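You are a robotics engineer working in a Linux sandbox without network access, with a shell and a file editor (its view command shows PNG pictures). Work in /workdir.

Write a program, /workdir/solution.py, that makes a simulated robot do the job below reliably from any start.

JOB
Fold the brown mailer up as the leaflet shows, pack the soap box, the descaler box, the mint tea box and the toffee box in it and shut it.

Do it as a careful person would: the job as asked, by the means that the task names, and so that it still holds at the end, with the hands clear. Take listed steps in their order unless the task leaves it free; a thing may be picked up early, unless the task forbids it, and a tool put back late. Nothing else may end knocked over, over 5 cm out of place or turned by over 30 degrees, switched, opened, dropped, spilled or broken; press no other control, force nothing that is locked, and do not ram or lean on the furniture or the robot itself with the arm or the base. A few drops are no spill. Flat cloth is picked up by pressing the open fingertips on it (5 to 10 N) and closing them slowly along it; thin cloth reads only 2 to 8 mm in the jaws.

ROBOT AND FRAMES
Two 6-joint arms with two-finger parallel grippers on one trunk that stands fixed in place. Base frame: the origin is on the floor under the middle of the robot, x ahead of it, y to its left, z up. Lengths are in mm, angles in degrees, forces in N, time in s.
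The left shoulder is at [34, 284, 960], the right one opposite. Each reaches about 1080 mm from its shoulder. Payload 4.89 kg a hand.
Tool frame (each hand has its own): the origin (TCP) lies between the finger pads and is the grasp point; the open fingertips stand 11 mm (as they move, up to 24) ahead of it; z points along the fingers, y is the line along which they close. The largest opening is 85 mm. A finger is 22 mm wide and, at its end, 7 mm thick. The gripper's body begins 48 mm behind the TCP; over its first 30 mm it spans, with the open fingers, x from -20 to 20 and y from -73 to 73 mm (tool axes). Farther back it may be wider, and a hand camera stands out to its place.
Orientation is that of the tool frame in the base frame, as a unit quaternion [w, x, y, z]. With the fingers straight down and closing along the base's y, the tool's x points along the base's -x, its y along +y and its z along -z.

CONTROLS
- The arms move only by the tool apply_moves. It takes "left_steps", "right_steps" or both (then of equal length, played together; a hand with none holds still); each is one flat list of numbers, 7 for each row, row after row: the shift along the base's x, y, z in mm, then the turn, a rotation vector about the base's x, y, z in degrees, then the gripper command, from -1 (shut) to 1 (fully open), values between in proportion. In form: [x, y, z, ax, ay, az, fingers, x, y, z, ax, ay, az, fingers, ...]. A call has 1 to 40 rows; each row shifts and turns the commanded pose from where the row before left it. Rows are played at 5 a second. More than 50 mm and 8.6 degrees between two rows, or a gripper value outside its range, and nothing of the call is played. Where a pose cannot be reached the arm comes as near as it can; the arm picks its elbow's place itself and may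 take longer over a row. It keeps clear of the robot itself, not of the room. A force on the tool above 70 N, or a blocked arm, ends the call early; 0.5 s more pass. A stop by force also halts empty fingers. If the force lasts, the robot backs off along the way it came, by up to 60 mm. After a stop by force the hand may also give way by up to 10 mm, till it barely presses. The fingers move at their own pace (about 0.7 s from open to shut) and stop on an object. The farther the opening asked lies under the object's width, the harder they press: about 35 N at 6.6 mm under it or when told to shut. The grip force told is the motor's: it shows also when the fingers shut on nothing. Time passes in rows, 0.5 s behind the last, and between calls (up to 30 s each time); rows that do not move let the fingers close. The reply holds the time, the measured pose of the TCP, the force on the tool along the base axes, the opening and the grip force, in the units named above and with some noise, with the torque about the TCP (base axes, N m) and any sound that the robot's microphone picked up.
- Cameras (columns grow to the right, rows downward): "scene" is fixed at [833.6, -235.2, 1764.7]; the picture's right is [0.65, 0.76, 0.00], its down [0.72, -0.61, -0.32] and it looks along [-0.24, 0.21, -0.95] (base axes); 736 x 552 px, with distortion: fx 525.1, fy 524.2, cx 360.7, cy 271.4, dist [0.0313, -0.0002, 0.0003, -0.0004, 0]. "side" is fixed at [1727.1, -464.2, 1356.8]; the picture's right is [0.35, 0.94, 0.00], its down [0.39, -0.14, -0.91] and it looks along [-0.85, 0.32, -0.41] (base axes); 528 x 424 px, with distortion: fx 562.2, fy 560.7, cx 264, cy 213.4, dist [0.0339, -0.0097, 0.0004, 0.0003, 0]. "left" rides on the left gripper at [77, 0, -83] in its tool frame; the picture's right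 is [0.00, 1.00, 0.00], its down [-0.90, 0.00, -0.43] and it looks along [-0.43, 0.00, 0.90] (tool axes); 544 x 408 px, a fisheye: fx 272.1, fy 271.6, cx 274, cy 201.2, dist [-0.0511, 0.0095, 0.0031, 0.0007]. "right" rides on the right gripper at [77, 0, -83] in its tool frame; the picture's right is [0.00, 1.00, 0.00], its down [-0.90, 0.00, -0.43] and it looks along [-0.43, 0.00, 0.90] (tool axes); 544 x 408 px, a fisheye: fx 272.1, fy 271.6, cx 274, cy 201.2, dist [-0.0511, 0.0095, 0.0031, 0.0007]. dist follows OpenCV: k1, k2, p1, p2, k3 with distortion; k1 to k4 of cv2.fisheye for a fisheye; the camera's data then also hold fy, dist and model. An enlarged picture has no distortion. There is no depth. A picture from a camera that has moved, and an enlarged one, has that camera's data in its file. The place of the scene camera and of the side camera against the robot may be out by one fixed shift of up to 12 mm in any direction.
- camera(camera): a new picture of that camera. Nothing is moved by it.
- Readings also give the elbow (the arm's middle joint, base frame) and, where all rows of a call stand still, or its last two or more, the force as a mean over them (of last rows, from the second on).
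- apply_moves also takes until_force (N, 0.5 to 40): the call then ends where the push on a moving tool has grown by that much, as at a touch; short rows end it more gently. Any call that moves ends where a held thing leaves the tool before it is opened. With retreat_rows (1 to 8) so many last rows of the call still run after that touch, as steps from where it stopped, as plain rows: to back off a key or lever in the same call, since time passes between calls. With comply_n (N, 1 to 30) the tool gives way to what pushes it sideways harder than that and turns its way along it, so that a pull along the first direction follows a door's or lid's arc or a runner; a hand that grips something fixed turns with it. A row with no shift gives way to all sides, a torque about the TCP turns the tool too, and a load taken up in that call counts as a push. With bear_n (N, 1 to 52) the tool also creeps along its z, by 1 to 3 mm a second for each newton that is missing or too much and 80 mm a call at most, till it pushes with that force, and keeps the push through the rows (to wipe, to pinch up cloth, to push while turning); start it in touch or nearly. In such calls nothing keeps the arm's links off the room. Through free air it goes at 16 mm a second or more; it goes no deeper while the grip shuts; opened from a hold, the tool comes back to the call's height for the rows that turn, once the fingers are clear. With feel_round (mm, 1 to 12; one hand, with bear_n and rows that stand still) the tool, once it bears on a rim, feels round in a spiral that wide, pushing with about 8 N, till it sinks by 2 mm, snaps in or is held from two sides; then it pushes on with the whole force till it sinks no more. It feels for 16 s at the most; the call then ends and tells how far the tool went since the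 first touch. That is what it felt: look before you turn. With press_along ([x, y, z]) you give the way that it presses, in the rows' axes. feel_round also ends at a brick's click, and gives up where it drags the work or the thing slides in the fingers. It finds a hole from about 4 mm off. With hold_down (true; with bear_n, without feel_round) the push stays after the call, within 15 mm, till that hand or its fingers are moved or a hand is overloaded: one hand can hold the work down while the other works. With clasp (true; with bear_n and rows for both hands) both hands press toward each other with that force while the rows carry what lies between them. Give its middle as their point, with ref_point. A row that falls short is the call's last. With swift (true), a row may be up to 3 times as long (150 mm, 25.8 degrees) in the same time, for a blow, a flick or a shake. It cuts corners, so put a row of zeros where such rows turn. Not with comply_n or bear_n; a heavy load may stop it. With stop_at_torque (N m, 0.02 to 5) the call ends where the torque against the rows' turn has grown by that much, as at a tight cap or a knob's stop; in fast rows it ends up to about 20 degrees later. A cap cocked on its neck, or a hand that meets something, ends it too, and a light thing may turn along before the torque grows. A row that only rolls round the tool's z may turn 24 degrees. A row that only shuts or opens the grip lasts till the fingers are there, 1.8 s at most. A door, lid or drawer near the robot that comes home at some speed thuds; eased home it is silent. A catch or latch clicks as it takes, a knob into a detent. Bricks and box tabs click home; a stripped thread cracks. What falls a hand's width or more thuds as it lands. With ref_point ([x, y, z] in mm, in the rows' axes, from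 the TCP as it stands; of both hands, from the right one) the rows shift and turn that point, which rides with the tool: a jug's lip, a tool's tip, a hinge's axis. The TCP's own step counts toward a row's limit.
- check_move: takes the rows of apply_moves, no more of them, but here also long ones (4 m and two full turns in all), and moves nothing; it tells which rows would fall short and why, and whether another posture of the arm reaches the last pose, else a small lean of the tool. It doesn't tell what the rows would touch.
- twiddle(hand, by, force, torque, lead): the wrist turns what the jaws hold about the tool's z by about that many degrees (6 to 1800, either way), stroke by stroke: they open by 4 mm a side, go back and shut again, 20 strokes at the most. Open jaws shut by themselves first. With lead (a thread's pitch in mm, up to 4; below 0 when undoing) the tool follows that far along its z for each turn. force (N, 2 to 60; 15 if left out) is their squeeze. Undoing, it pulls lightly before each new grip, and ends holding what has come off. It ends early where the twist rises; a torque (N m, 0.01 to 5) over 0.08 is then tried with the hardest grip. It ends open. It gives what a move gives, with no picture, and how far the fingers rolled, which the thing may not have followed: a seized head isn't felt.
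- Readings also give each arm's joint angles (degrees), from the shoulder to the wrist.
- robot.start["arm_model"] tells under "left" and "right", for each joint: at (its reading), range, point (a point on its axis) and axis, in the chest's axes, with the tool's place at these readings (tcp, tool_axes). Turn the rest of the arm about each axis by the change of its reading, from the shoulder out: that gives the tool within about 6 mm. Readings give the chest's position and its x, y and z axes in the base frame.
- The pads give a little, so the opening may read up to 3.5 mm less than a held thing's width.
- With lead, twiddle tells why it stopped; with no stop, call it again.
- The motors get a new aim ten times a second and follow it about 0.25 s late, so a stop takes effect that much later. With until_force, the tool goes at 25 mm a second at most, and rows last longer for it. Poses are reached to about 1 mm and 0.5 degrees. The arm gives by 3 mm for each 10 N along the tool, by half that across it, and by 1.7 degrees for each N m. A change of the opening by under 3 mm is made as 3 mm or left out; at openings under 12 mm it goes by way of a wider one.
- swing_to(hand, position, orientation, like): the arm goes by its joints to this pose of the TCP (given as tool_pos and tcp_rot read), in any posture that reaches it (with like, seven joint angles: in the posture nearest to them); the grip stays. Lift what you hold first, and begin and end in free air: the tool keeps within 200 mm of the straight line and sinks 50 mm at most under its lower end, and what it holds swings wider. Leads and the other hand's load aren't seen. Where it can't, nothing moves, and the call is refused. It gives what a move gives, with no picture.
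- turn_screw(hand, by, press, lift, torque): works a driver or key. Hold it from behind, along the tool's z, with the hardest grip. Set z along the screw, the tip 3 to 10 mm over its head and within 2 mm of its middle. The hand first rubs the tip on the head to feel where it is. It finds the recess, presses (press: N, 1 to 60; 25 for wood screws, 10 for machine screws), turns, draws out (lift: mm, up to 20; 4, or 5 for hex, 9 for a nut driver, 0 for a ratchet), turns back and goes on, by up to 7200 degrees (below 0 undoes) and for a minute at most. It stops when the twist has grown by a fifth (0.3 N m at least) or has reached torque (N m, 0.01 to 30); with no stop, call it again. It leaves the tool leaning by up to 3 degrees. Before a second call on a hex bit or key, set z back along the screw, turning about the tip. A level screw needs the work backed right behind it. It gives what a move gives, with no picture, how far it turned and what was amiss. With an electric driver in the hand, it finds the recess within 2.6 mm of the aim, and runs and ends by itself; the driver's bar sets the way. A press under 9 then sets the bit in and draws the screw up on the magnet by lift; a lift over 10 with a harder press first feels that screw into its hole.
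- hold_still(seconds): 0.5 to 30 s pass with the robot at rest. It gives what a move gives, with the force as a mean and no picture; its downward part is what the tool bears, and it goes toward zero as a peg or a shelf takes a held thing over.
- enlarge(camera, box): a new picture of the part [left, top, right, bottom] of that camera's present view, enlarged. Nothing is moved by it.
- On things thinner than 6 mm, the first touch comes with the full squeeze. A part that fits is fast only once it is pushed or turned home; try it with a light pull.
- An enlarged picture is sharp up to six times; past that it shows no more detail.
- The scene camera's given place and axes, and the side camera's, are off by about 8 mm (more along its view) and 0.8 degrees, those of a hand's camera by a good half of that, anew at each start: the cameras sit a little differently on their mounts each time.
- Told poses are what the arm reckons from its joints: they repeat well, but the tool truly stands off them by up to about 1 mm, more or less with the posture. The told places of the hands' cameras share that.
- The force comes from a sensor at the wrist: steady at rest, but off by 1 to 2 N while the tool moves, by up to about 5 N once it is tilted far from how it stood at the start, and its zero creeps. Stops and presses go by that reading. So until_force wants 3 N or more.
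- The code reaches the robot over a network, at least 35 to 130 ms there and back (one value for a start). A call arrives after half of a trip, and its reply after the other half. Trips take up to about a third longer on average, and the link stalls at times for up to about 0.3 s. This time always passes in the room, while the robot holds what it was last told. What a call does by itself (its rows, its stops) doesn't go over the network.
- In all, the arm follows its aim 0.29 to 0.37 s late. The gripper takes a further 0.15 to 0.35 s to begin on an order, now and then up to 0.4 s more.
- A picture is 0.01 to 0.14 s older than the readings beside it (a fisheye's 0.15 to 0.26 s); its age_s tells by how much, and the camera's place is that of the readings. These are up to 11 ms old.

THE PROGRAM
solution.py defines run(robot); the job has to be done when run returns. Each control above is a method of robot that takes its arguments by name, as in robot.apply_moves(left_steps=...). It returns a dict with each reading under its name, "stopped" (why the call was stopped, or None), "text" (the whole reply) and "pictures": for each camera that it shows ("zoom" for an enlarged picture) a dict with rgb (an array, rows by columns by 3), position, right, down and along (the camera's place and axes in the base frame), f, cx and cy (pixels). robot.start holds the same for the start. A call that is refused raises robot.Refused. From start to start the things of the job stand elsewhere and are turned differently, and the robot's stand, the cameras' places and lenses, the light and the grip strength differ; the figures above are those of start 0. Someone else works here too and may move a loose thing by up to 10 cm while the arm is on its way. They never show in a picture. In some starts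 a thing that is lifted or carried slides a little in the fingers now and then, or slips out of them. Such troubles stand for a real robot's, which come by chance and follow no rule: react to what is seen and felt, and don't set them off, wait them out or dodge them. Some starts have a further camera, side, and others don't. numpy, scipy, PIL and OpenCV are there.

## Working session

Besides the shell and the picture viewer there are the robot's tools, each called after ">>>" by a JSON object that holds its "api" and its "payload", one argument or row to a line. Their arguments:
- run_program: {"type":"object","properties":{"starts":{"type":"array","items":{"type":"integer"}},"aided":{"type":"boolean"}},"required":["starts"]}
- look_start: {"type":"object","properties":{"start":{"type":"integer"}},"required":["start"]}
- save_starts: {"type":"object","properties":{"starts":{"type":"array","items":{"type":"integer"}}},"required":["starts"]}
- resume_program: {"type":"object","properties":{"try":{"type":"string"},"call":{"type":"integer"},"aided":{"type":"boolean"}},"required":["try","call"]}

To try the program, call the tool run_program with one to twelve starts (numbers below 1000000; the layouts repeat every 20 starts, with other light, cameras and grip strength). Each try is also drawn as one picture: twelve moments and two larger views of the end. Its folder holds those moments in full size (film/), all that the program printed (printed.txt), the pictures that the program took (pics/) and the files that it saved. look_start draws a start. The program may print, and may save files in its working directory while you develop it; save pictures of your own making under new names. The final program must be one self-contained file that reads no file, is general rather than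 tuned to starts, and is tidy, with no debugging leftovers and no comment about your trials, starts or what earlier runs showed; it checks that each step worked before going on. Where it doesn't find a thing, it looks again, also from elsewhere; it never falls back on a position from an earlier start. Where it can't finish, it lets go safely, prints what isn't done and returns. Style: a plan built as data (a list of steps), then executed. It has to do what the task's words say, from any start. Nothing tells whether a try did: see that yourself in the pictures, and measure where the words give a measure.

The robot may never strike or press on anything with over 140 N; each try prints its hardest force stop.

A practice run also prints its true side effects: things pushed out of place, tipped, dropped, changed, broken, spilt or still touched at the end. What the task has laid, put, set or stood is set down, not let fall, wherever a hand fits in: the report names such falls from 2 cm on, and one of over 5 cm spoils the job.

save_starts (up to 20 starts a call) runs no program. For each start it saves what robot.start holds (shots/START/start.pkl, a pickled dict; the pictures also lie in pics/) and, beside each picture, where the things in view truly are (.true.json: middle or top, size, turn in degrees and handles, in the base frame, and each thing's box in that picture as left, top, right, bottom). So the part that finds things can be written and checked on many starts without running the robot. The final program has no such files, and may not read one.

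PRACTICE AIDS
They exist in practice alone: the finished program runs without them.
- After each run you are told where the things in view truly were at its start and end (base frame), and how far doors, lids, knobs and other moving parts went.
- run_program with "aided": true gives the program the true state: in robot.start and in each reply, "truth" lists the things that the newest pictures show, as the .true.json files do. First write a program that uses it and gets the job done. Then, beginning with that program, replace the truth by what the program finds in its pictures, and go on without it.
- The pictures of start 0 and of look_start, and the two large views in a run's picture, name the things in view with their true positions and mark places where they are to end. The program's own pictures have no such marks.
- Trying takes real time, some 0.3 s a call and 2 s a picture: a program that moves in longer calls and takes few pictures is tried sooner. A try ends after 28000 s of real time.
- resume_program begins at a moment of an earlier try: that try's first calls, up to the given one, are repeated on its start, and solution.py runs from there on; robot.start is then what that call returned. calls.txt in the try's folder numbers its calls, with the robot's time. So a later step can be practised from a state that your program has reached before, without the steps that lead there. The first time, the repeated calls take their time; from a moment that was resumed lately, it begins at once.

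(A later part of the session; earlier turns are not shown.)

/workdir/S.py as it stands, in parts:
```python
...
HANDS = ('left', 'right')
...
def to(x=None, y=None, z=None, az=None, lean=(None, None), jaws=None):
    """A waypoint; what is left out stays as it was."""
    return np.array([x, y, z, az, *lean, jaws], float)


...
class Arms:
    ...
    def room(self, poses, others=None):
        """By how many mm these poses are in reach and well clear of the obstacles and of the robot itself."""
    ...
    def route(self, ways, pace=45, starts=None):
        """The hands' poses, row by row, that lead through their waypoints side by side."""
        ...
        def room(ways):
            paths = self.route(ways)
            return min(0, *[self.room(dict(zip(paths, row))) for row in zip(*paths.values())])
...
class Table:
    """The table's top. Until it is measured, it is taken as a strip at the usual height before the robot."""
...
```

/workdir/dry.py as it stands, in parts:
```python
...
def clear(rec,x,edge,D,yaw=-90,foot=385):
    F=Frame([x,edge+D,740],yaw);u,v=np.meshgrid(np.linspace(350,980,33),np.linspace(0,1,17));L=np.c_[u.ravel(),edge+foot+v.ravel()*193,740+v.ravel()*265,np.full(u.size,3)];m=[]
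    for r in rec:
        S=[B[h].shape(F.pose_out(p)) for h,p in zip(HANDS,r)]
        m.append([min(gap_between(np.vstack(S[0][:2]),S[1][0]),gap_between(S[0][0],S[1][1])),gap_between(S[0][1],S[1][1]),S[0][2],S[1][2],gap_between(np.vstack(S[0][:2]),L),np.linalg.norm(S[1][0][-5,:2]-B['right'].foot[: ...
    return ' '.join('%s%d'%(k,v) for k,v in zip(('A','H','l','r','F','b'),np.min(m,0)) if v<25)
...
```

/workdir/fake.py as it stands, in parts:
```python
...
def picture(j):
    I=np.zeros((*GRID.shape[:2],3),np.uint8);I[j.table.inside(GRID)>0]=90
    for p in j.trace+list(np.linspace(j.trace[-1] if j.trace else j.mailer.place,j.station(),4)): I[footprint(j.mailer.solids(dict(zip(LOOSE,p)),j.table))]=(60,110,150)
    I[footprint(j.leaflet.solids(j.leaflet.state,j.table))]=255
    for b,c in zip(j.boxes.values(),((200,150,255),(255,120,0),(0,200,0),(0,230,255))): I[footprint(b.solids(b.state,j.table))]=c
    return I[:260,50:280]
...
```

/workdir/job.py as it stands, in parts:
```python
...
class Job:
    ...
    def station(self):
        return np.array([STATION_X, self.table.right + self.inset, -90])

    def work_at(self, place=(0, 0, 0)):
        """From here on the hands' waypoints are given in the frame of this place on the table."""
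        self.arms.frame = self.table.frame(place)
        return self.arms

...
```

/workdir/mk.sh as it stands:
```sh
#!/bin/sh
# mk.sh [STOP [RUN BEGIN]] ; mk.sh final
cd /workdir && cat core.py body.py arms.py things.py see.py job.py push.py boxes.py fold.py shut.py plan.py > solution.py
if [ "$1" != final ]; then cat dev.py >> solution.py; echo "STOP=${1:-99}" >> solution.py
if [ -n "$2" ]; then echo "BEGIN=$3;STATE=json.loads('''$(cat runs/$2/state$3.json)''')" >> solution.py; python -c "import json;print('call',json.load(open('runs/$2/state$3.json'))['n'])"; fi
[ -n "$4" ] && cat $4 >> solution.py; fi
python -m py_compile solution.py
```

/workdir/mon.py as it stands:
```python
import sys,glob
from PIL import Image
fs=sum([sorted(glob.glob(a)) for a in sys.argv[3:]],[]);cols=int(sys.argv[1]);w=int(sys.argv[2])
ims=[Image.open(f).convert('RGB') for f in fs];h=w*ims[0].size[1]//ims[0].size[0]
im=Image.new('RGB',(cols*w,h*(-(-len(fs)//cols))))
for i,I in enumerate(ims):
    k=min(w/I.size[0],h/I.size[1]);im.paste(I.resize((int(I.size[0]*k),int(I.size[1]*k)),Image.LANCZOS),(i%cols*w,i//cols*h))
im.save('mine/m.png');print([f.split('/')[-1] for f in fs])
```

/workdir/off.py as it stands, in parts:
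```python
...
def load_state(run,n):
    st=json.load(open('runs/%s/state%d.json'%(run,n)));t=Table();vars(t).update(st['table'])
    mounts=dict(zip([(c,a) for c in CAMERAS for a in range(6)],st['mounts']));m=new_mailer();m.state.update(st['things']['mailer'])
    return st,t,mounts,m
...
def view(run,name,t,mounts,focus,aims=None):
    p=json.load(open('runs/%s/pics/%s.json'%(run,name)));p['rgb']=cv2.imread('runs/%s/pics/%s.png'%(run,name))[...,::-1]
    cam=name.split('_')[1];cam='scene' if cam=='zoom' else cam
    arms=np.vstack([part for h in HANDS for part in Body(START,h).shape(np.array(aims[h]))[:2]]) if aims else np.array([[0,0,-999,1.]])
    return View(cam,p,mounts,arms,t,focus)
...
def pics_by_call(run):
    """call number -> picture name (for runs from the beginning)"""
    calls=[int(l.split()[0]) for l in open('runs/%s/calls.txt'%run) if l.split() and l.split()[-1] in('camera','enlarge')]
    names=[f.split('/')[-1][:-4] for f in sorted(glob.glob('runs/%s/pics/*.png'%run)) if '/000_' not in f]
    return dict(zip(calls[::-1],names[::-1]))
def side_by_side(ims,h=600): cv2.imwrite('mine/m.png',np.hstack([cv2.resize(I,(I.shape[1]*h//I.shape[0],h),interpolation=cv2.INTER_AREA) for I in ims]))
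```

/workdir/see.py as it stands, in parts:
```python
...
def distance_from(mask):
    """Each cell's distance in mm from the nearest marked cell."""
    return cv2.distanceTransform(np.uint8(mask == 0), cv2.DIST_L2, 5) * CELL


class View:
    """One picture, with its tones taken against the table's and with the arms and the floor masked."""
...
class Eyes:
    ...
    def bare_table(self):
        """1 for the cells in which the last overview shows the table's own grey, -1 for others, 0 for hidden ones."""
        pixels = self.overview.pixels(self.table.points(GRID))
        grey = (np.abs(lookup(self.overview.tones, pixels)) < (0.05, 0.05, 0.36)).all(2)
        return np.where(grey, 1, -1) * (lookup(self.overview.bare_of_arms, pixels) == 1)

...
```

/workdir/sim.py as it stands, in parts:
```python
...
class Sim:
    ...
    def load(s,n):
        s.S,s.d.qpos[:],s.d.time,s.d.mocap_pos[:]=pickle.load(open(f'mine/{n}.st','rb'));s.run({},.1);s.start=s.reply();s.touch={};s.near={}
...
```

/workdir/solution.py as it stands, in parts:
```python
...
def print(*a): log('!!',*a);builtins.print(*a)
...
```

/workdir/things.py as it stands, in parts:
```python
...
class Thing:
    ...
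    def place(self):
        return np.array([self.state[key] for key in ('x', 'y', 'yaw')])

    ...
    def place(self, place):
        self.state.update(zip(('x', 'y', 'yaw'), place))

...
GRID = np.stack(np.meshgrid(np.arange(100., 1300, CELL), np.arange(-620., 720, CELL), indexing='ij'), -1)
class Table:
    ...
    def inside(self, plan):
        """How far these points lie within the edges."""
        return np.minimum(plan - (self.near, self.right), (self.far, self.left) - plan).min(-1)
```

```bash
cd /workdir
sed -n '/^19 /,$p' runs/031_start30/log.txt | cut -c1-150; python mon.py 1 1400 $(ls runs/031_start30/o*mail.jpg | tail -n 12 | sed -n '1,4p')
```

```text
19 pack the toffee box  #374 t678
   #377 toffee r 58/58 (358 -132 -265) err(-1.5 -0.4 -0.5) z=-2.9/-0.8
   #381 STOP stopped in row 25 (right hand): the held thing left the tool; the commanded pose is now the measured one
   #386 mailer sr 304/315 (599 -136 -90) err(0.7 -1.2 0.4) tf=8/0
!! Trying to pack the toffee box: the toffee box is not in the jaws
19 pack the toffee box  #390 t710
   #392 toffee s 0/60 (358 -132 -265) err(-91.5 24.6 -48.5) z=0.0/-0.8
   #392 toffee s 59/60 (450 -156 144) err(0.7 1.2 0.5) z=-1.0/-0.8
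   #395 toffee r 60/60 (447 -159 144) err(-1.8 -2.4 0.2) z=-4.4/-0.8
   #402 mailer sr 286/310 (599 -136 -90) err(0.7 -1.2 0.4) tf=8/0
   #402 toffee r 17/17 (482 -169 -90) err(0.5 -1.0 -0.6) z=34.3/35.2
   #404 feel r 13.0 open 66.1
   #410 toffee r 57/58 (579 -181 -89) err(1.9 0.4 -0.2) z=-0.3/2.2
20 bend the lid's right wing  #410 t744
   #415 mailer slr 364/379 (597 -137 -90) err(-1.5 -0.8 0.4) tf=9/0
   #420 mailer slr 428/471 (595 -137 -90) err(-2.6 -0.6 0.5) tf=8/0
   #426 mailer slr 330/367 (594 -137 -89) err(-2.3 -1.1 -0.2) tf=7/0
   #435 mailer slr 311/365 (594 -137 -89) err(-2.5 -1.4 -0.4) tf=12/0
   es rlw 0.98/0.76 true 92.9
21 bend the lid's left wing  #435 t784
   #444 mailer slr 357/405 (593 -138 -89) err(-1.4 -1.6 -0.4) tf=12/0
   #453 mailer slr 359/365 (592 -138 -89) err(-1.5 -1.6 -0.5) tf=10/0 rlw=99/92
   es llw 1.00/0.04 true 94.4
22 bend the tuck flap  #453 t820
   #462 mailer slr 299/343 (590 -137 -89) err(-3.4 -1.3 -0.3) tf=9/0 rlw=98/92
   #470 mailer slr 457/497 (590 -137 -89) err(-3.0 -1.4 -0.3) rlw=98/92
   es tf 0.99/0.11 true 65.0
23 shut the lid  #470 t853
   #477 mailer slr 489/497 (591 -137 -90) err(-1.7 -1.3 -0.5) rlw=98/92
   #480 feel l 63.3 open 0.0
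   #485 mailer slr 483/535 (590 -137 -89) err(-2.8 -1.4 -0.3) rlw=98/92
   #492 STOP stopped in row 4 (right hand): the held thing left the tool; the commanded pose is now the measured one
   #493 STOP stopped in row 1 (right hand): the held thing left the tool; the commanded pose is now the measured one
   #494 STOP stopped in row 1 (right hand): the held thing left the tool; the commanded pose is now the measured one
   #495 STOP stopped in row 1 (right hand): the held thing left the tool; the commanded pose is now the measured one
   #497 STOP stopped in row 3 (right hand): the held thing left the tool; the commanded pose is now the measured one
   #498 STOP stopped in row 1 (right hand): the held thing left the tool; the commanded pose is now the measured one
   #499 STOP stopped in row 1 (right hand): the held thing left the tool; the commanded pose is now the measured one
   #500 STOP stopped in row 1 (right hand): the held thing left the tool; the commanded pose is now the measured one
   #502 STOP stopped in row 1 (right hand): the held thing left the tool; the commanded pose is now the measured one
   #503 STOP stopped in row 1 (right hand): the held thing left the tool; the commanded pose is now the measured one
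   #507 STOP stopped in row 3 (right hand): the held thing left the tool; the commanded pose is now the measured one
   #509 <heard: thud, thud>
   #513 mailer sr 0/664 (590 -137 -89) err(-56.8 223.6 69.7) tilt122 lid=90/43 tf=90/70
   #513 mailer sr 44/537 (553 144 178) err(-94.4 505.2 -23.3) tilt122 lid=82/43 tf=90/70
   #513 mailer sr 181/537 (439 424 -48) err(-207.5 784.6 -68.8) tilt122 lid=95/43 tf=88/70
!! Trying to shut the lid: the mailer is not to be seen as expected
23 shut the lid  #517 t939
   #519 mailer s 0/323 (590 -137 -89) err(-56.8 223.6 69.7) tilt122 lid=90/43 tf=90/70
   #519 mailer s 103/466 (663 347 95) err(15.6 707.6 73.8) tilt122 lid=84/43 tf=87/70
   #522 mailer r 0/209 (590 -137 -89) err(-56.8 223.6 69.7) tilt122 lid=90/43 tf=90/70
   #522 mailer r 89/208 (748 280 -24) err(101.0 641.3 -45.4) tilt122 lid=90/43 tf=90/70
   #525 mailer r 0/263 (590 -137 -89) err(-56.8 223.6 69.7) tilt122 lid=90/43 tf=90/70
   #525 mailer r 126/414 (724 310 -5) err(77.3 671.1 -25.9) tilt122 lid=90/43 tf=90/70
   #528 mailer r 0/131 (590 -137 -89) err(-56.8 223.6 69.7) tilt122 lid=90/43 tf=90/70
   #528 mailer r 97/342 (715 315 1) err(67.6 675.5 -20.3) tilt122 lid=89/43 tf=90/70
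   #531 mailer r 0/202 (590 -137 -89) err(-56.8 223.6 69.7) tilt122 lid=90/43 tf=90/70
   #531 mailer r 0/25 (656 264 -125) err(9.0 625.0 34.0) tilt122 lid=90/43 tf=90/70
   #534 mailer r 0/271 (590 -137 -89) err(-56.8 223.6 69.7) tilt122 lid=90/43 tf=90/70
   #534 mailer r 83/369 (677 348 91) err(29.7 708.7 70.5) tilt122 lid=90/43 tf=90/70
!! Trying to shut the lid: there is no room for the arms
23 shut the lid  #537 t971
   #539 mailer s 0/323 (590 -137 -89) err(-56.8 223.6 69.7) tilt122 lid=90/43 tf=90/70
   #539 mailer s 102/474 (662 346 95) err(15.4 707.5 74.0) tilt122 lid=83/43 tf=89/70
   #542 mailer r 0/206 (590 -137 -89) err(-56.8 223.6 69.7) tilt122 lid=90/43 tf=90/70
   #542 mailer r 89/202 (748 279 -24) err(100.9 640.4 -45.3) tilt122 lid=90/43 tf=90/70
   #545 mailer r 0/255 (590 -137 -89) err(-56.8 223.6 69.7) tilt122 lid=90/43 tf=90/70
   #545 mailer r 125/416 (724 310 -5) err(77.3 670.8 -25.7) tilt122 lid=90/43 tf=90/70
   #548 mailer r 0/130 (590 -137 -89) err(-56.8 223.6 69.7) tilt122 lid=90/43 tf=90/70
   #548 mailer r 97/337 (715 315 1) err(67.9 675.8 -20.2) tilt122 lid=89/43 tf=90/70
   #551 mailer r 0/202 (590 -137 -89) err(-56.8 223.6 69.7) tilt122 lid=90/43 tf=90/70
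   #551 mailer r 0/26 (656 264 -125) err(9.0 625.0 34.0) tilt122 lid=90/43 tf=90/70
   #554 mailer r 0/259 (590 -137 -89) err(-56.8 223.6 69.7) tilt122 lid=90/43 tf=90/70
   #554 mailer r 85/411 (672 347 -89) err(25.3 708.4 69.6) tilt122 lid=90/43 tf=90/70
!! Trying to shut the lid: there is no room for the arms
23 shut the lid  #557 t1004
   #559 mailer s 0/323 (590 -137 -89) err(-56.8 223.6 69.7) tilt122 lid=90/43 tf=90/70
   #559 mailer s 105/485 (663 346 95) err(15.8 707.4 73.6) tilt122 lid=84/43 tf=86/70
   #562 mailer r 0/212 (590 -137 -89) err(-56.8 223.6 69.7) tilt122 lid=90/43 tf=90/70
   #562 mailer r 89/205 (748 281 -24) err(100.9 641.7 -45.3) tilt122 lid=90/43 tf=90/70
   #565 mailer r 0/260 (590 -137 -89) err(-56.8 223.6 69.7) tilt122 lid=90/43 tf=90/70
   #565 mailer r 128/414 (724 310 -5) err(77.4 671.4 -25.8) tilt122 lid=90/43 tf=90/70
   #568 mailer r 0/126 (590 -137 -89) err(-56.8 223.6 69.7) tilt122 lid=90/43 tf=90/70
   #568 mailer r 91/340 (715 315 1) err(67.8 675.9 -20.2) tilt122 lid=89/43 tf=90/70
   #571 mailer r 0/199 (590 -137 -89) err(-56.8 223.6 69.7) tilt122 lid=90/43 tf=90/70
   #571 mailer r 0/38 (652 264 -125) err(5.0 625.0 34.0) tilt122 lid=90/43 tf=90/70
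   #574 mailer r 0/259 (590 -137 -89) err(-56.8 223.6 69.7) tilt122 lid=90/43 tf=90/70
   #574 mailer r 84/406 (675 348 -89) err(28.4 708.5 70.3) tilt122 lid=90/43 tf=90/70
!! Trying to shut the lid: there is no room for the arms
!! Not done: shut the lid; draw the hands back
END #577 t1036
['o539_mail.jpg', 'o542_mail.jpg', 'o545_mail.jpg', 'o548_mail.jpg']
```

```bash
cd /workdir && sed -n '486,510p' runs/031_start30/calls.txt | awk '{printf "%s:%s ",$1,$2}'; echo; for s in 27 38; do sed -n '/^23 /,$p' runs/031_start$s/log.txt | cut -c1-100; done; ls runs/031_start30/film; grep -h "left the tool" -B1 runs/031_start{26,27,37,38}/log.txt | cut -c1-75 | head -40
```

```text
486:873.8 487:876.7 488:878.9 489:882.2 490:884.6 491:887.0 492:889.0 493:890.4 494:891.9 495:893.5 496:894.4 497:896.0 498:897.5 499:899.1 500:900.8 501:901.8 502:903.2 503:904.8 504:905.7 505:914.4 506:917.2 507:918.6 508:919.6 509:921.7 510:924.1 
23 shut the lid  #500 t923
   #507 mailer slr 526/533 (593 -135 -90) err(-1.3 0.4 0.1) rlw=102/94
   #510 feel l 62.1 open 0.0
   #515 mailer slr 585/592 (592 -135 -90) err(-1.7 0.5 0.2) rlw=107/94
   #529 mailer sr 749/752 (592 -135 -90) err(-0.9 -0.2 0.6)
24 draw the hands back  #529 t980
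!! The mailer is folded, packed and shut.
END #530 t985
23 shut the lid  #450 t847
   #457 mailer slr 513/566 (594 -92 -91) err(-0.2 -1.5 0.2) rlw=105/93
   #460 feel l 63.6 open 0.0
   #465 mailer slr 471/560 (593 -92 -91) err(-0.6 -1.4 0.3) rlw=109/93
   #470 STOP stopped in row 8 (right hand): the held thing left the tool; the commanded pose is now 
   #480 mailer sr 751/763 (593 -93 -91) err(-1.2 -1.2 -0.3) llw=88/94
24 draw the hands back  #480 t905
!! The mailer is folded, packed and shut.
END #481 t910
00_0s.png
01_28s.png
02_77s.png
03_105s.png
04_174s.png
05_252s.png
06_407s.png
07_560s.png
08_691s.png
09_791s.png
10_940s.png
11_1036s.png
   #29 soap b r 62/62 (381 -87 98) err(-1.2 0.0 -0.2)
   #32 STOP stopped in row 3 (right hand): the held thing left the tool; th
--
   #42 mint t r 63/63 (992 -118 146) err(-1.8 0.7 0.6)
   #46 STOP stopped in row 8 (right hand): the held thing left the tool; th
--
   #259 <heard: click, click>
   #259 STOP stopped in row 12 (left hand): the held thing left the tool; t
--
   #465 mailer slr 471/560 (593 -92 -91) err(-0.6 -1.4 0.3) rlw=109/93
   #470 STOP stopped in row 8 (right hand): the held thing left the tool; t
```

```bash
cd /workdir && for s in 22 32 31; do echo == $s; sed -n '1,9p' runs/031_start$s/log.txt | cut -c1-110; done; echo == 26;  sed -n '/^7 /,$p' runs/031_start26/log.txt | head -6 | cut -c1-110; grep -h rrrsl runs/03[01]*/log.txt | awk '{printf "%s ",$4}'; python mon.py 1 2000 $(ls runs/031_start22/o0*mail.jpg | sed -n 2p) $(ls runs/031_start32/o0*mail.jpg | sed -n 2p)
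```

```text
== 22
0 find the mailer and the table  #0 t0
   #3 mailer s 306/404 (683 -74 -25) err(6.0 9.3 -0.4)
1 feel the table's height  #3 t5
   #7 feel r -0.0 open 0.0
2 calibrate the cameras  #8 t16
   #24 mailer rrrsl 1033/1276 (675 -82 -25) err(-1.7 1.1 -0.1)
   #24 mailer rrrsl 1034/1277 (675 -82 -25) err(-1.7 1.1 -0.1)
   #24 mailer rrrsl 1034/1277 (675 -82 -25) err(-1.7 1.1 -0.1)
   #24 mailer rrrsl 1035/1278 (675 -82 -25) err(-1.7 1.1 -0.1)
== 32
0 find the mailer and the table  #0 t0
   #3 mailer s 372/406 (664 -188 -27) err(5.0 16.1 -0.3)
1 feel the table's height  #3 t5
   #7 feel r -0.3 open 0.0
2 calibrate the cameras  #8 t15
   #24 mailer rrrsl 1034/1341 (659 -204 -26) err(0.5 0.4 0.7)
   #24 mailer rrrsl 1034/1341 (659 -204 -26) err(0.5 0.4 0.7)
   #24 mailer rrrsl 48/907 (465 230 -165) err(-194.2 433.7 42.3)
   #24 mailer rrrsl 1033/1340 (659 -204 -26) err(0.5 0.4 0.7)
== 31
0 find the mailer and the table  #0 t0
   #3 mailer s 341/407 (688 43 149) err(9.5 -29.6 -0.1)
1 feel the table's height  #3 t4
!! Trying to feel the table's height: there is no room for the arms
1 feel the table's height  #7 t8
!! Trying to feel the table's height: there is no room for the arms
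1 feel the table's height  #11 t12
!! Trying to feel the table's height: there is no room for the arms
1 feel the table's height  #15 t15
== 26
7 put the toffee box ready  #78 t138
   #81 toffee r 38/59 (997 48 26) err(1.0 -0.3 -2.3)
   #81 toffee r 38/59 (997 48 25) err(1.0 -0.3 -2.7)
!! Trying to put the toffee box ready: the toffee box is not to be seen as expected
7 put the toffee box ready  #85 t156
   #87 toffee s 57/59 (994 47 27) err(-2.1 -0.9 -1.0)
1578/1608 1442/1471 1371/1434 1033/1276 1034/1277 1034/1277 1035/1278 1034/1277 7/899 1036/1281 1036/1281 1036/1281 1036/1281 1036/1281 8/913 1032/1276 1032/1276 1032/1276 1032/1276 1032/1276 10/929 1028/1272 1028/1272 1028/1272 1028/1272 1028/1272 8/866 1355/1381 1446/1461 1492/1536 1592/1619 1034/1341 1034/1341 48/907 1033/1340 1035/1342 1033/1340 777/1330 774/1327 52/951 774/1326 777/1330 774/1326 1029/1340 1029/1340 59/949 1029/1340 1029/1340 1029/1340 1030/1340 1030/1340 39/873 1028/1337 1030/1339 1028/1337 1509/1538 1342/1354 ['o024_mail.jpg', 'o024_mail.jpg']
```

View /workdir/mine/m.png

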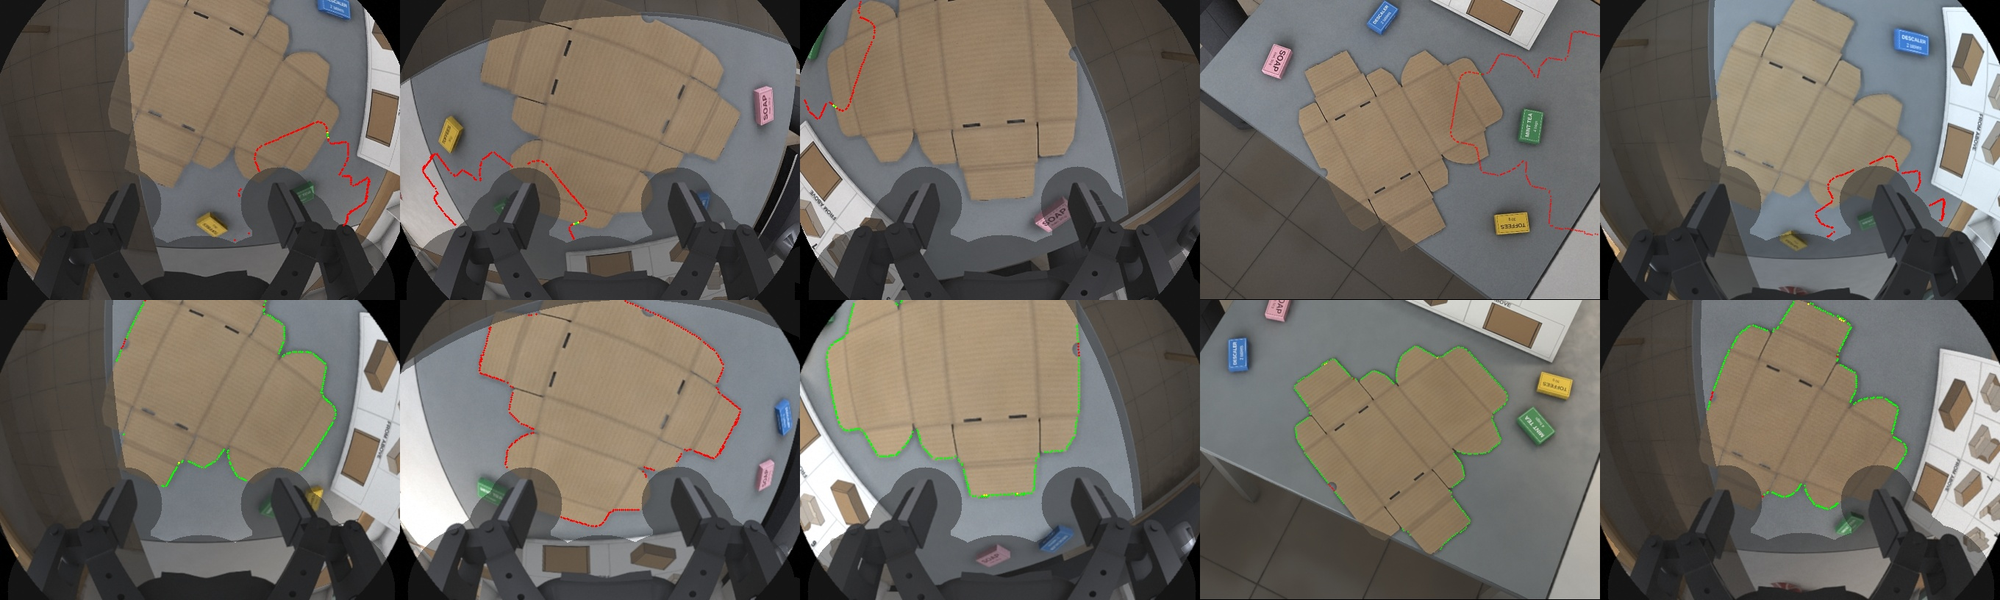

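>>> {"api": "save_starts", "payload": {
  "starts": [100,101,102,103,104,105,106,107,108,109,110,111,112,113,114,115,116,117,118,119]
}}

```text
shots/100: start.pkl, pics/000_scene.true.json, pics/000_right.true.json, pics/000_left.true.json, pics/000_side.true.json
shots/101: start.pkl, pics/000_scene.true.json, pics/000_right.true.json, pics/000_left.true.json, pics/000_side.true.json
shots/102: start.pkl, pics/000_scene.true.json, pics/000_right.true.json, pics/000_left.true.json, pics/000_side.true.json
shots/103: start.pkl, pics/000_scene.true.json, pics/000_right.true.json, pics/000_left.true.json, pics/000_side.true.json
shots/104: start.pkl, pics/000_scene.true.json, pics/000_right.true.json, pics/000_left.true.json, pics/000_side.true.json
shots/105: start.pkl, pics/000_scene.true.json, pics/000_right.true.json, pics/000_left.true.json, pics/000_side.true.json
shots/106: start.pkl, pics/000_scene.true.json, pics/000_right.true.json, pics/000_left.true.json, pics/000_side.true.json
shots/107: start.pkl, pics/000_scene.true.json, pics/000_right.true.json, pics/000_left.true.json, pics/000_side.true.json
shots/108: start.pkl, pics/000_scene.true.json, pics/000_right.true.json, pics/000_left.true.json, pics/000_side.true.json
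shots/109: start.pkl, pics/000_scene.true.json, pics/000_right.true.json, pics/000_left.true.json, pics/000_side.true.json
shots/110: start.pkl, pics/000_scene.true.json, pics/000_right.true.json, pics/000_left.true.json, pics/000_side.true.json
shots/111: start.pkl, pics/000_scene.true.json, pics/000_right.true.json, pics/000_left.true.json, pics/000_side.true.json
shots/112: start.pkl, pics/000_scene.true.json, pics/000_right.true.json, pics/000_left.true.json, pics/000_side.true.json
shots/113: start.pkl, pics/000_scene.true.json, pics/000_right.true.json, pics/000_left.true.json, pics/000_side.true.json
shots/114: start.pkl, pics/000_scene.true.json, pics/000_right.true.json, pics/000_left.true.json, pics/000_side.true.json
shots/115: start.pkl, pics/000_scene.true.json, pics/000_right.true.json, pics/000_left.true.json, pics/000_side.true.json
shots/116: start.pkl, pics/000_scene.true.json, pics/000_right.true.json, pics/000_left.true.json, pics/000_side.true.json
shots/117: start.pkl, pics/000_scene.true.json, pics/000_right.true.json, pics/000_left.true.json, pics/000_side.true.json
shots/118: start.pkl, pics/000_scene.true.json, pics/000_right.true.json, pics/000_left.true.json, pics/000_side.true.json
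shots/119: start.pkl, pics/000_scene.true.json, pics/000_right.true.json, pics/000_left.true.json, pics/000_side.true.json
```

```bash
cd /workdir && cat v2.py; cat r3.py | head -20; ./mk.sh final; cp solution.py S.py; python - <<'E'
from off import *
TB=json.load(open('tables.json'));ims=[]
for s in (21,22,24,26,27,30,31,32,37,38):
    st=json.load(open('runs/031_start%d/state1.json'%s));print(s,st['table']['near'],st['table']['right'],TB[str(s%20)],end=' | ')
    if s in(22,31):
        R='031_start%d'%s;_,t,mo,m=load_state(R,1);v=view(R,pics_by_call(R)[3],Table(),mo,(650,0),st['aim'])
        ims+=[v.picture['rgb'][...,::-1],np.uint8(np.clip(128+v.tones[...,[2,1,0]]*(150,600,600),0,255))]
side_by_side(ims,380)
E
```

```text
import sys,time,glob,json,pickle
for fn in('core.py','body.py','arms.py','things.py','see.py'): exec(compile(open(fn).read(),fn,'exec'))
from r3 import truth
from util import load
class R:
    def __init__(s,n): s.start=pickle.load(open(f'shots/{n}/start.pkl','rb'))
    def hold_still(s,**k): return s.start
    def camera(s,camera): return s.start
ims=[];out={}
for n in range(20):
    T=truth(n);a=Arms(R(n));t=Table();e=Eyes(a,t);v=e.look(['scene']);m=new_mailer();print(e.find(m,v,share=.5),end=' ');e.measure_table(m);d=m.place[:2]-T['brown mailer']['centre'][:2];o='%2d T(%d %d %d)'%(n,t.near,t.far,t.right);out[n]=(t.near-d[0],t.right-d[1])
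    I=lookup(v[0].picture['rgb'],v[0].pixels(t.points(GRID)));I[e.bare_table()>0,2]=200;I[np.abs(t.inside(GRID))<2.5]=(255,0,0);ims.append(I)
    v=e.look(['scene'])
    for th in [new_mailer(),new_leaflet()]+[new_box(k) for k in BOXES]:
        val,m,tot=fit(th,{**e.mounts,**search(th,v[0],t)},v,t,LOOSE);th.state.update(val);q=T[th.name.replace('mailer','brown mailer')];d=th.place-np.r_[q['centre'][:2],q['yaw']];d[2]=wrap(d[2],180)
        if th.name=='mailer': d0=d
        else: d=d-d0
        o+=' %s(%d %d %d)%.2f'%(th.name[:2],*d,m/max(tot,1))
    print(o)
json.dump(out,open('tables.json','w'))
cv2.imwrite('mine/m.png',np.vstack([np.hstack(ims[i:i+5]) for i in range(0,20,5)])[...,::-1])
import json,pickle,glob
from r2 import *
def truth(n):
    T={}
    for f in glob.glob(f'shots/{n}/pics/*.true.json'): T.update({t['name']:t for t in json.load(open(f))['things']})
    return T
if __name__=='__main__':
  for n in range(20):
    st=pickle.load(open(f'shots/{n}/start.pkl','rb'));T=truth(n);B={h:Body(st,h) for h in HANDS};L=leaf(T['leaflet']);o='%2d'%n
    for k in('soap box','descaler box','mint tea box','toffee box'):
        t=T[k];c=np.array(t['centre']);o+=' |%d %d'%tuple(c[:2])
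        for h in HANDS[::-1]:
            best=None;top=-99
            for lean in range(0,61,5):
                for q,skew in sorted([(q,s) for q in range(4) for s in((0,-12,12,-25,25) if q%2==0 else(0,))],key=lambda v:abs(v[1])):
                    a=t['yaw']+90*q+skew;p=np.array([*c[:2],744+11*sin(lean),a+180*(lean>35),lean*cos(a),lean*sin(a),60.]);p[:2]+=(15 if q%2==0 else 0)*np.array([cos(a-skew),sin(a-skew)])
                    arm,hand,mg=B[h].shape(p)
                    if mg>6:
                        g=gap_between(np.vstack([arm,hand]),L);top=max(top,g)
                        if g>15: best=best or (lean,'wl'[q%2],skew,g)
21 198.0 -262.0 [213.96473397763475, -247.97863047653323] | 22 262.0 -194.0 [273.5325534201029, -204.11662599947056] | 24 270.0 -190.0 [258.3544877999342, -199.54731200336207] | 26 206.0 -194.0 [218.07276787080343, -196.2846052227799] | 27 230.0 -258.0 [218.66170992547723, -245.1977661914877] | 30 206.0 -254.0 [218.820019447248, -249.3835919635384] | 31 326.0 -278.0 [311.1715914231785, -252.26682625210134] | 32 218.0 -338.0 [208.3857203810743, -351.1654941570779] | 37 214.0 -206.0 [215.8608251965893, -199.18026779232648] | 38 266.0 -194.0 [263.82690217037305, -200.6852568808073] | 
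```

View /workdir/mine/m.png

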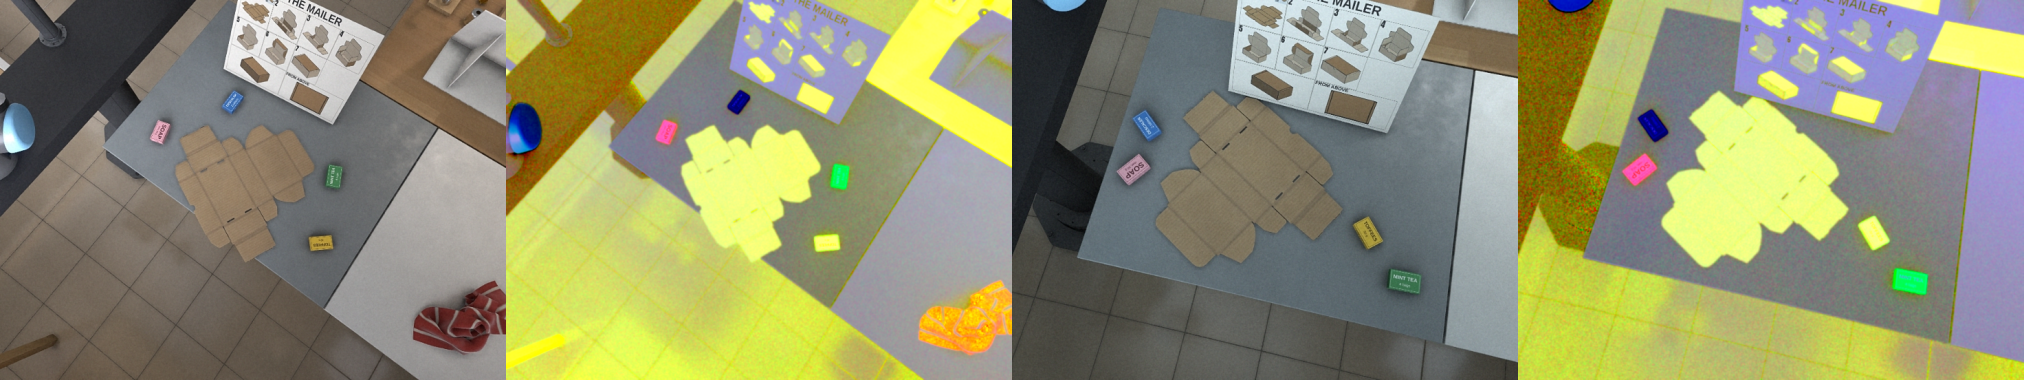

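```bash
cd /workdir && python - <<'E'
from off import *
import pickle
np.set_printoptions(precision=2,suppress=True)
G=[];tt=View.table_tone
def t2(s,*a): g=tt(s,*a);G.append(g);return g
View.table_tone=t2
for s in (22,32):
    R='031_start%d'%s;st,t,mo,m=load_state(R,2);P=pics_by_call(R);G.clear()
    for c in sorted(P)[2:7]: view(R,P[c],t,mo,m.place[:2])
    print(s,*G)
R='031_start31';st,t,mo,m=load_state(R,1);P=pics_by_call(R)
class Rb: start=pickle.load(open('shots/11/start.pkl','rb'))
j=Job(Rb);j.table=j.eyes.table=t;j.eyes.overview=view(R,P[5],t,mo,(650,0),st['aim']);j.arms.aim={h:np.array(st['aim'][h]) for h in HANDS}
spots = GRID[(distance_from(j.eyes.bare_table() < 1) > 45) & (t.inside(GRID) > 50)];spot = spots[np.linalg.norm(spots - j.station()[:2], axis=1).argmin()];print(spot,len(spots))
print(open('runs/031_start31/calls.txt').read()[:200].replace('\n',';'))
a=j.work_at();print([round(a.room({'right':p})) for p in a.route({'right':[to(*spot,340,180,(0,0),0),to(z=25)]})['right']])
E
```

```text
22 [-0.03 -0.04  4.74] [-0.03 -0.04  4.81] [-0.03 -0.04  4.84] [-0.04 -0.04  4.84] [0.08 0.17 4.99]
32 [-0.05 -0.04  4.83] [0.1  0.14 4.94] [-0.01 -0.    5.01] [-0.04 -0.01  4.79] [-0.03 -0.03  4.81]
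[980. 116.] 734
1 3.4 s apply_moves;2 4.5 s hold_still;3 4.5 s camera;4 6.3 s hold_still;5 6.3 s camera;6 7.4 s apply_moves;7 8.3 s apply_moves;8 9.4 s hold_still;9 9.5 s camera;10 10.6 s apply_moves;11 11.5 s apply_
[69, 95, 125, 149, 154, 159, 163, 162, 159, 156, 123, 87, 51, 14, -24, -62, -101, -140, -180, -220, -204, -190, -178, -167, -159, -152, -148]
```

```bash
cd /workdir && grep -B4 -A3 "not to be seen" runs/031_start27/log.txt | cut -c1-130; sed -n '/^6 /,$p' runs/031_start37/log.txt | head -8 | cut -c1-100; f=$(grep -B1 "not to be seen" runs/031_start27/log.txt | head -1 | sed 's/ *#\([0-9]*\).*/\1/'); python - $f <<'E'
from off import *
import sys
n=int(sys.argv[1]);P=pics_by_call('031_start27');g=lambda r,c:cv2.imread('runs/%s/pics/%s.png'%(r,pics_by_call(r)[c]))
Q=sorted(pics_by_call('031_start37'));print(Q[:14])
ims=[cv2.imread('runs/031_start26/o081_toff.jpg'),*[g('031_start27',c) for c in (n-2,n-1,n)],g('031_start37',Q[8]),g('031_start37',Q[9])]
ims=[cv2.resize(I,(544,408)) for I in ims];cv2.imwrite('mine/m.png',np.vstack([np.hstack([ims[0],ims[4],ims[5]]),np.hstack(ims[1:4])]))
E
```

```text
   #292 mailer slr 125/198 (590 -207 -91) err(0.1 1.1 0.5) lid=53/1 tf=6/0
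   #292 mailer slr 173/257 (590 -220 90) err(-0.5 -12.2 0.6) rfe=84/89 lid=46/1 row=39/44
   #292 mailer slr 17/423 (635 -39 56) err(44.7 169.2 -33.1) lid=45/1 tf=6/0
   #292 mailer slr 22/156 (633 -220 -181) err(43.0 -11.8 -90.0) lid=70/1 tf=5/0
!! Trying to roll the left inner wall over and lock it: the mailer is not to be seen as expected
14 roll the left inner wall over and lock it  #297 t555
   #299 mailer s 237/275 (590 -207 -90) err(-0.1 1.2 0.6) lid=37/1
   #304 mailer slr 209/256 (590 -208 -91) err(-0.3 0.5 0.3) lid=38/1
6 put the mint tea box ready  #26 t48
   #29 mint t r 63/64 (868 55 13) err(-0.5 1.0 -0.1)
!! Trying to put the mint tea box ready: the mint tea box is not in the jaws
6 put the mint tea box ready  #35 t69
   #37 mint t s 26/64 (896 30 25) err(-6.8 10.5 -4.3) tilt90
   #37 mint t s 13/62 (908 25 52) err(5.2 5.3 22.7) tilt90
   #40 mint t r 0/11 (868 55 13) err(-35.5 35.0 -16.1) tilt90
   #40 mint t r 0/2 (608 44 144) err(-295.0 24.0 -65.0) tilt90
[3, 5, 11, 14, 17, 20, 23, 26, 29, 37, 40, 43, 46, 49]
```

View /workdir/mine/m.png

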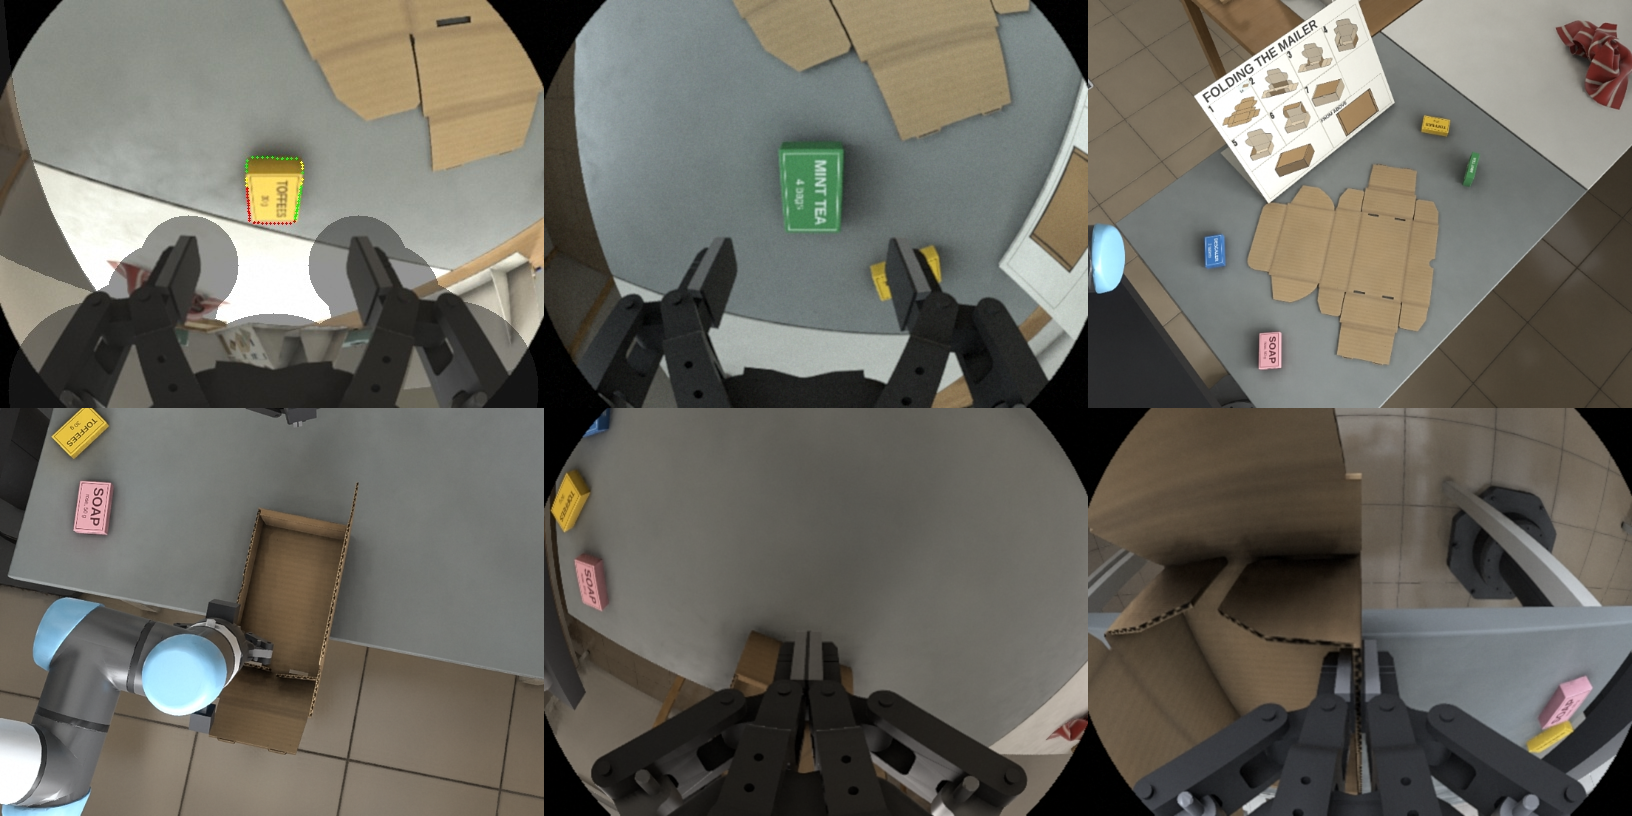

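```bash
cd /workdir && sed -n '/^3 /,/^10 /p' runs/031_start38/log.txt | grep -E "^[0-9]|leafl|mint|mailer (r|slr)" | cut -c1-62; grep -A3 "^16 " runs/031_start38/log.txt | cut -c1-80| head -7;  grep -A3 "^6 " runs/031_start30/log.txt | cut -c1-80| head -7; python mon.py 3 520 'runs/031_start38/film/0[1-6]*'
```

```text
3 find the leaflet and the boxes  #24 t47
   #26 leafle s 158/212 (619 363 6) err(0.4 -1.9 -0.0)
   #26 mint t s 63/64 (1023 153 131) err(-1.6 -1.6 0.7)
4 put the soap box ready  #26 t49
5 put the descaler box ready  #26 t49
6 put the mint tea box ready  #39 t76
   #43 mint t l 64/64 (1024 154 130) err(-1.1 -1.4 0.5)
   #53 mint t l 50/58 (384 -148 141) err(-1.5 -2.6 -0.7)
7 put the toffee box ready  #53 t112
8 fold the front wall up  #67 t144
   #70 mailer r 267/268 (655 -79 -16) err(-0.1 -1.3 0.4)
   #73 mailer r 116/122 (655 -79 -15) err(0.2 -1.2 0.5)
   #79 mailer r 229/229 (636 -97 -25) err(-0.7 -1.3 -0.2)
   #82 mailer r 145/157 (636 -96 -25) err(-1.2 0.1 -0.2)
   #88 mailer r 196/196 (656 -131 -46) err(-1.0 -1.0 -0.1)
   #94 mailer slr 478/494 (656 -131 -46) err(-1.2 -1.3 -0.1)
   #101 mailer slr 358/360 (656 -131 -46) err(-0.8 -1.1 -0.1)
   #110 mailer slr 418/433 (657 -131 -45) err(-0.9 -1.0 -0.5)
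9 fold the back wall up  #110 t221
   #115 mailer slr 440/455 (657 -131 -45) err(-1.0 -1.0 -0.5)
   #120 mailer slr 628/645 (657 -131 -46) err(-1.0 -1.1 -0.5)
   #126 mailer slr 489/498 (656 -132 -45) err(-0.8 -1.8 -0.4)
   #131 mailer slr 380/405 (597 -156 -90) err(-1.4 0.1 -0.1)
   #138 mailer slr 171/206 (596 -156 -90) err(-2.4 -0.3 0.2)
   #145 mailer slr 138/145 (596 -156 -90) err(-1.7 -0.2 0.0)
   #170 mailer slr 237/267 (595 -157 -90) err(-0.9 -0.1 -0.4) 
10 fold the left ears in  #170 t316
16 pack the soap box  #304 t572
   #310 soap b r 62/62 (371 140 41) err(1.9 -3.6 0.7) z=2.8/0.2
!! Trying to pack the soap box: the soap box is not in the jaws
16 pack the soap box  #316 t600
   #318 soap b s 0/62 (371 140 41) err(66.9 3.4 0.7) z=0.0/0.2
   #318 soap b s 60/60 (307 133 38) err(2.5 -4.3 -1.6) z=2.7/0.2
   #321 soap b r 62/62 (306 133 41) err(1.5 -3.7 0.6) z=2.7/0.2
6 put the mint tea box ready  #39 t71
   #42 mint t r 64/64 (866 145 64) err(-1.5 -1.5 -0.3)
!! Trying to put the mint tea box ready: the mint tea box is not in the jaws
6 put the mint tea box ready  #49 t93
   #51 mint t s 64/64 (891 124 62) err(-1.2 -1.7 -0.5)
   #54 mint t r 64/64 (891 125 62) err(-1.4 -0.5 -0.5)
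   #59 feel r 4.0 open 43.7
['01_35s.png', '02_70s.png', '03_97s.png', '04_144s.png', '05_212s.png', '06_303s.png']
```

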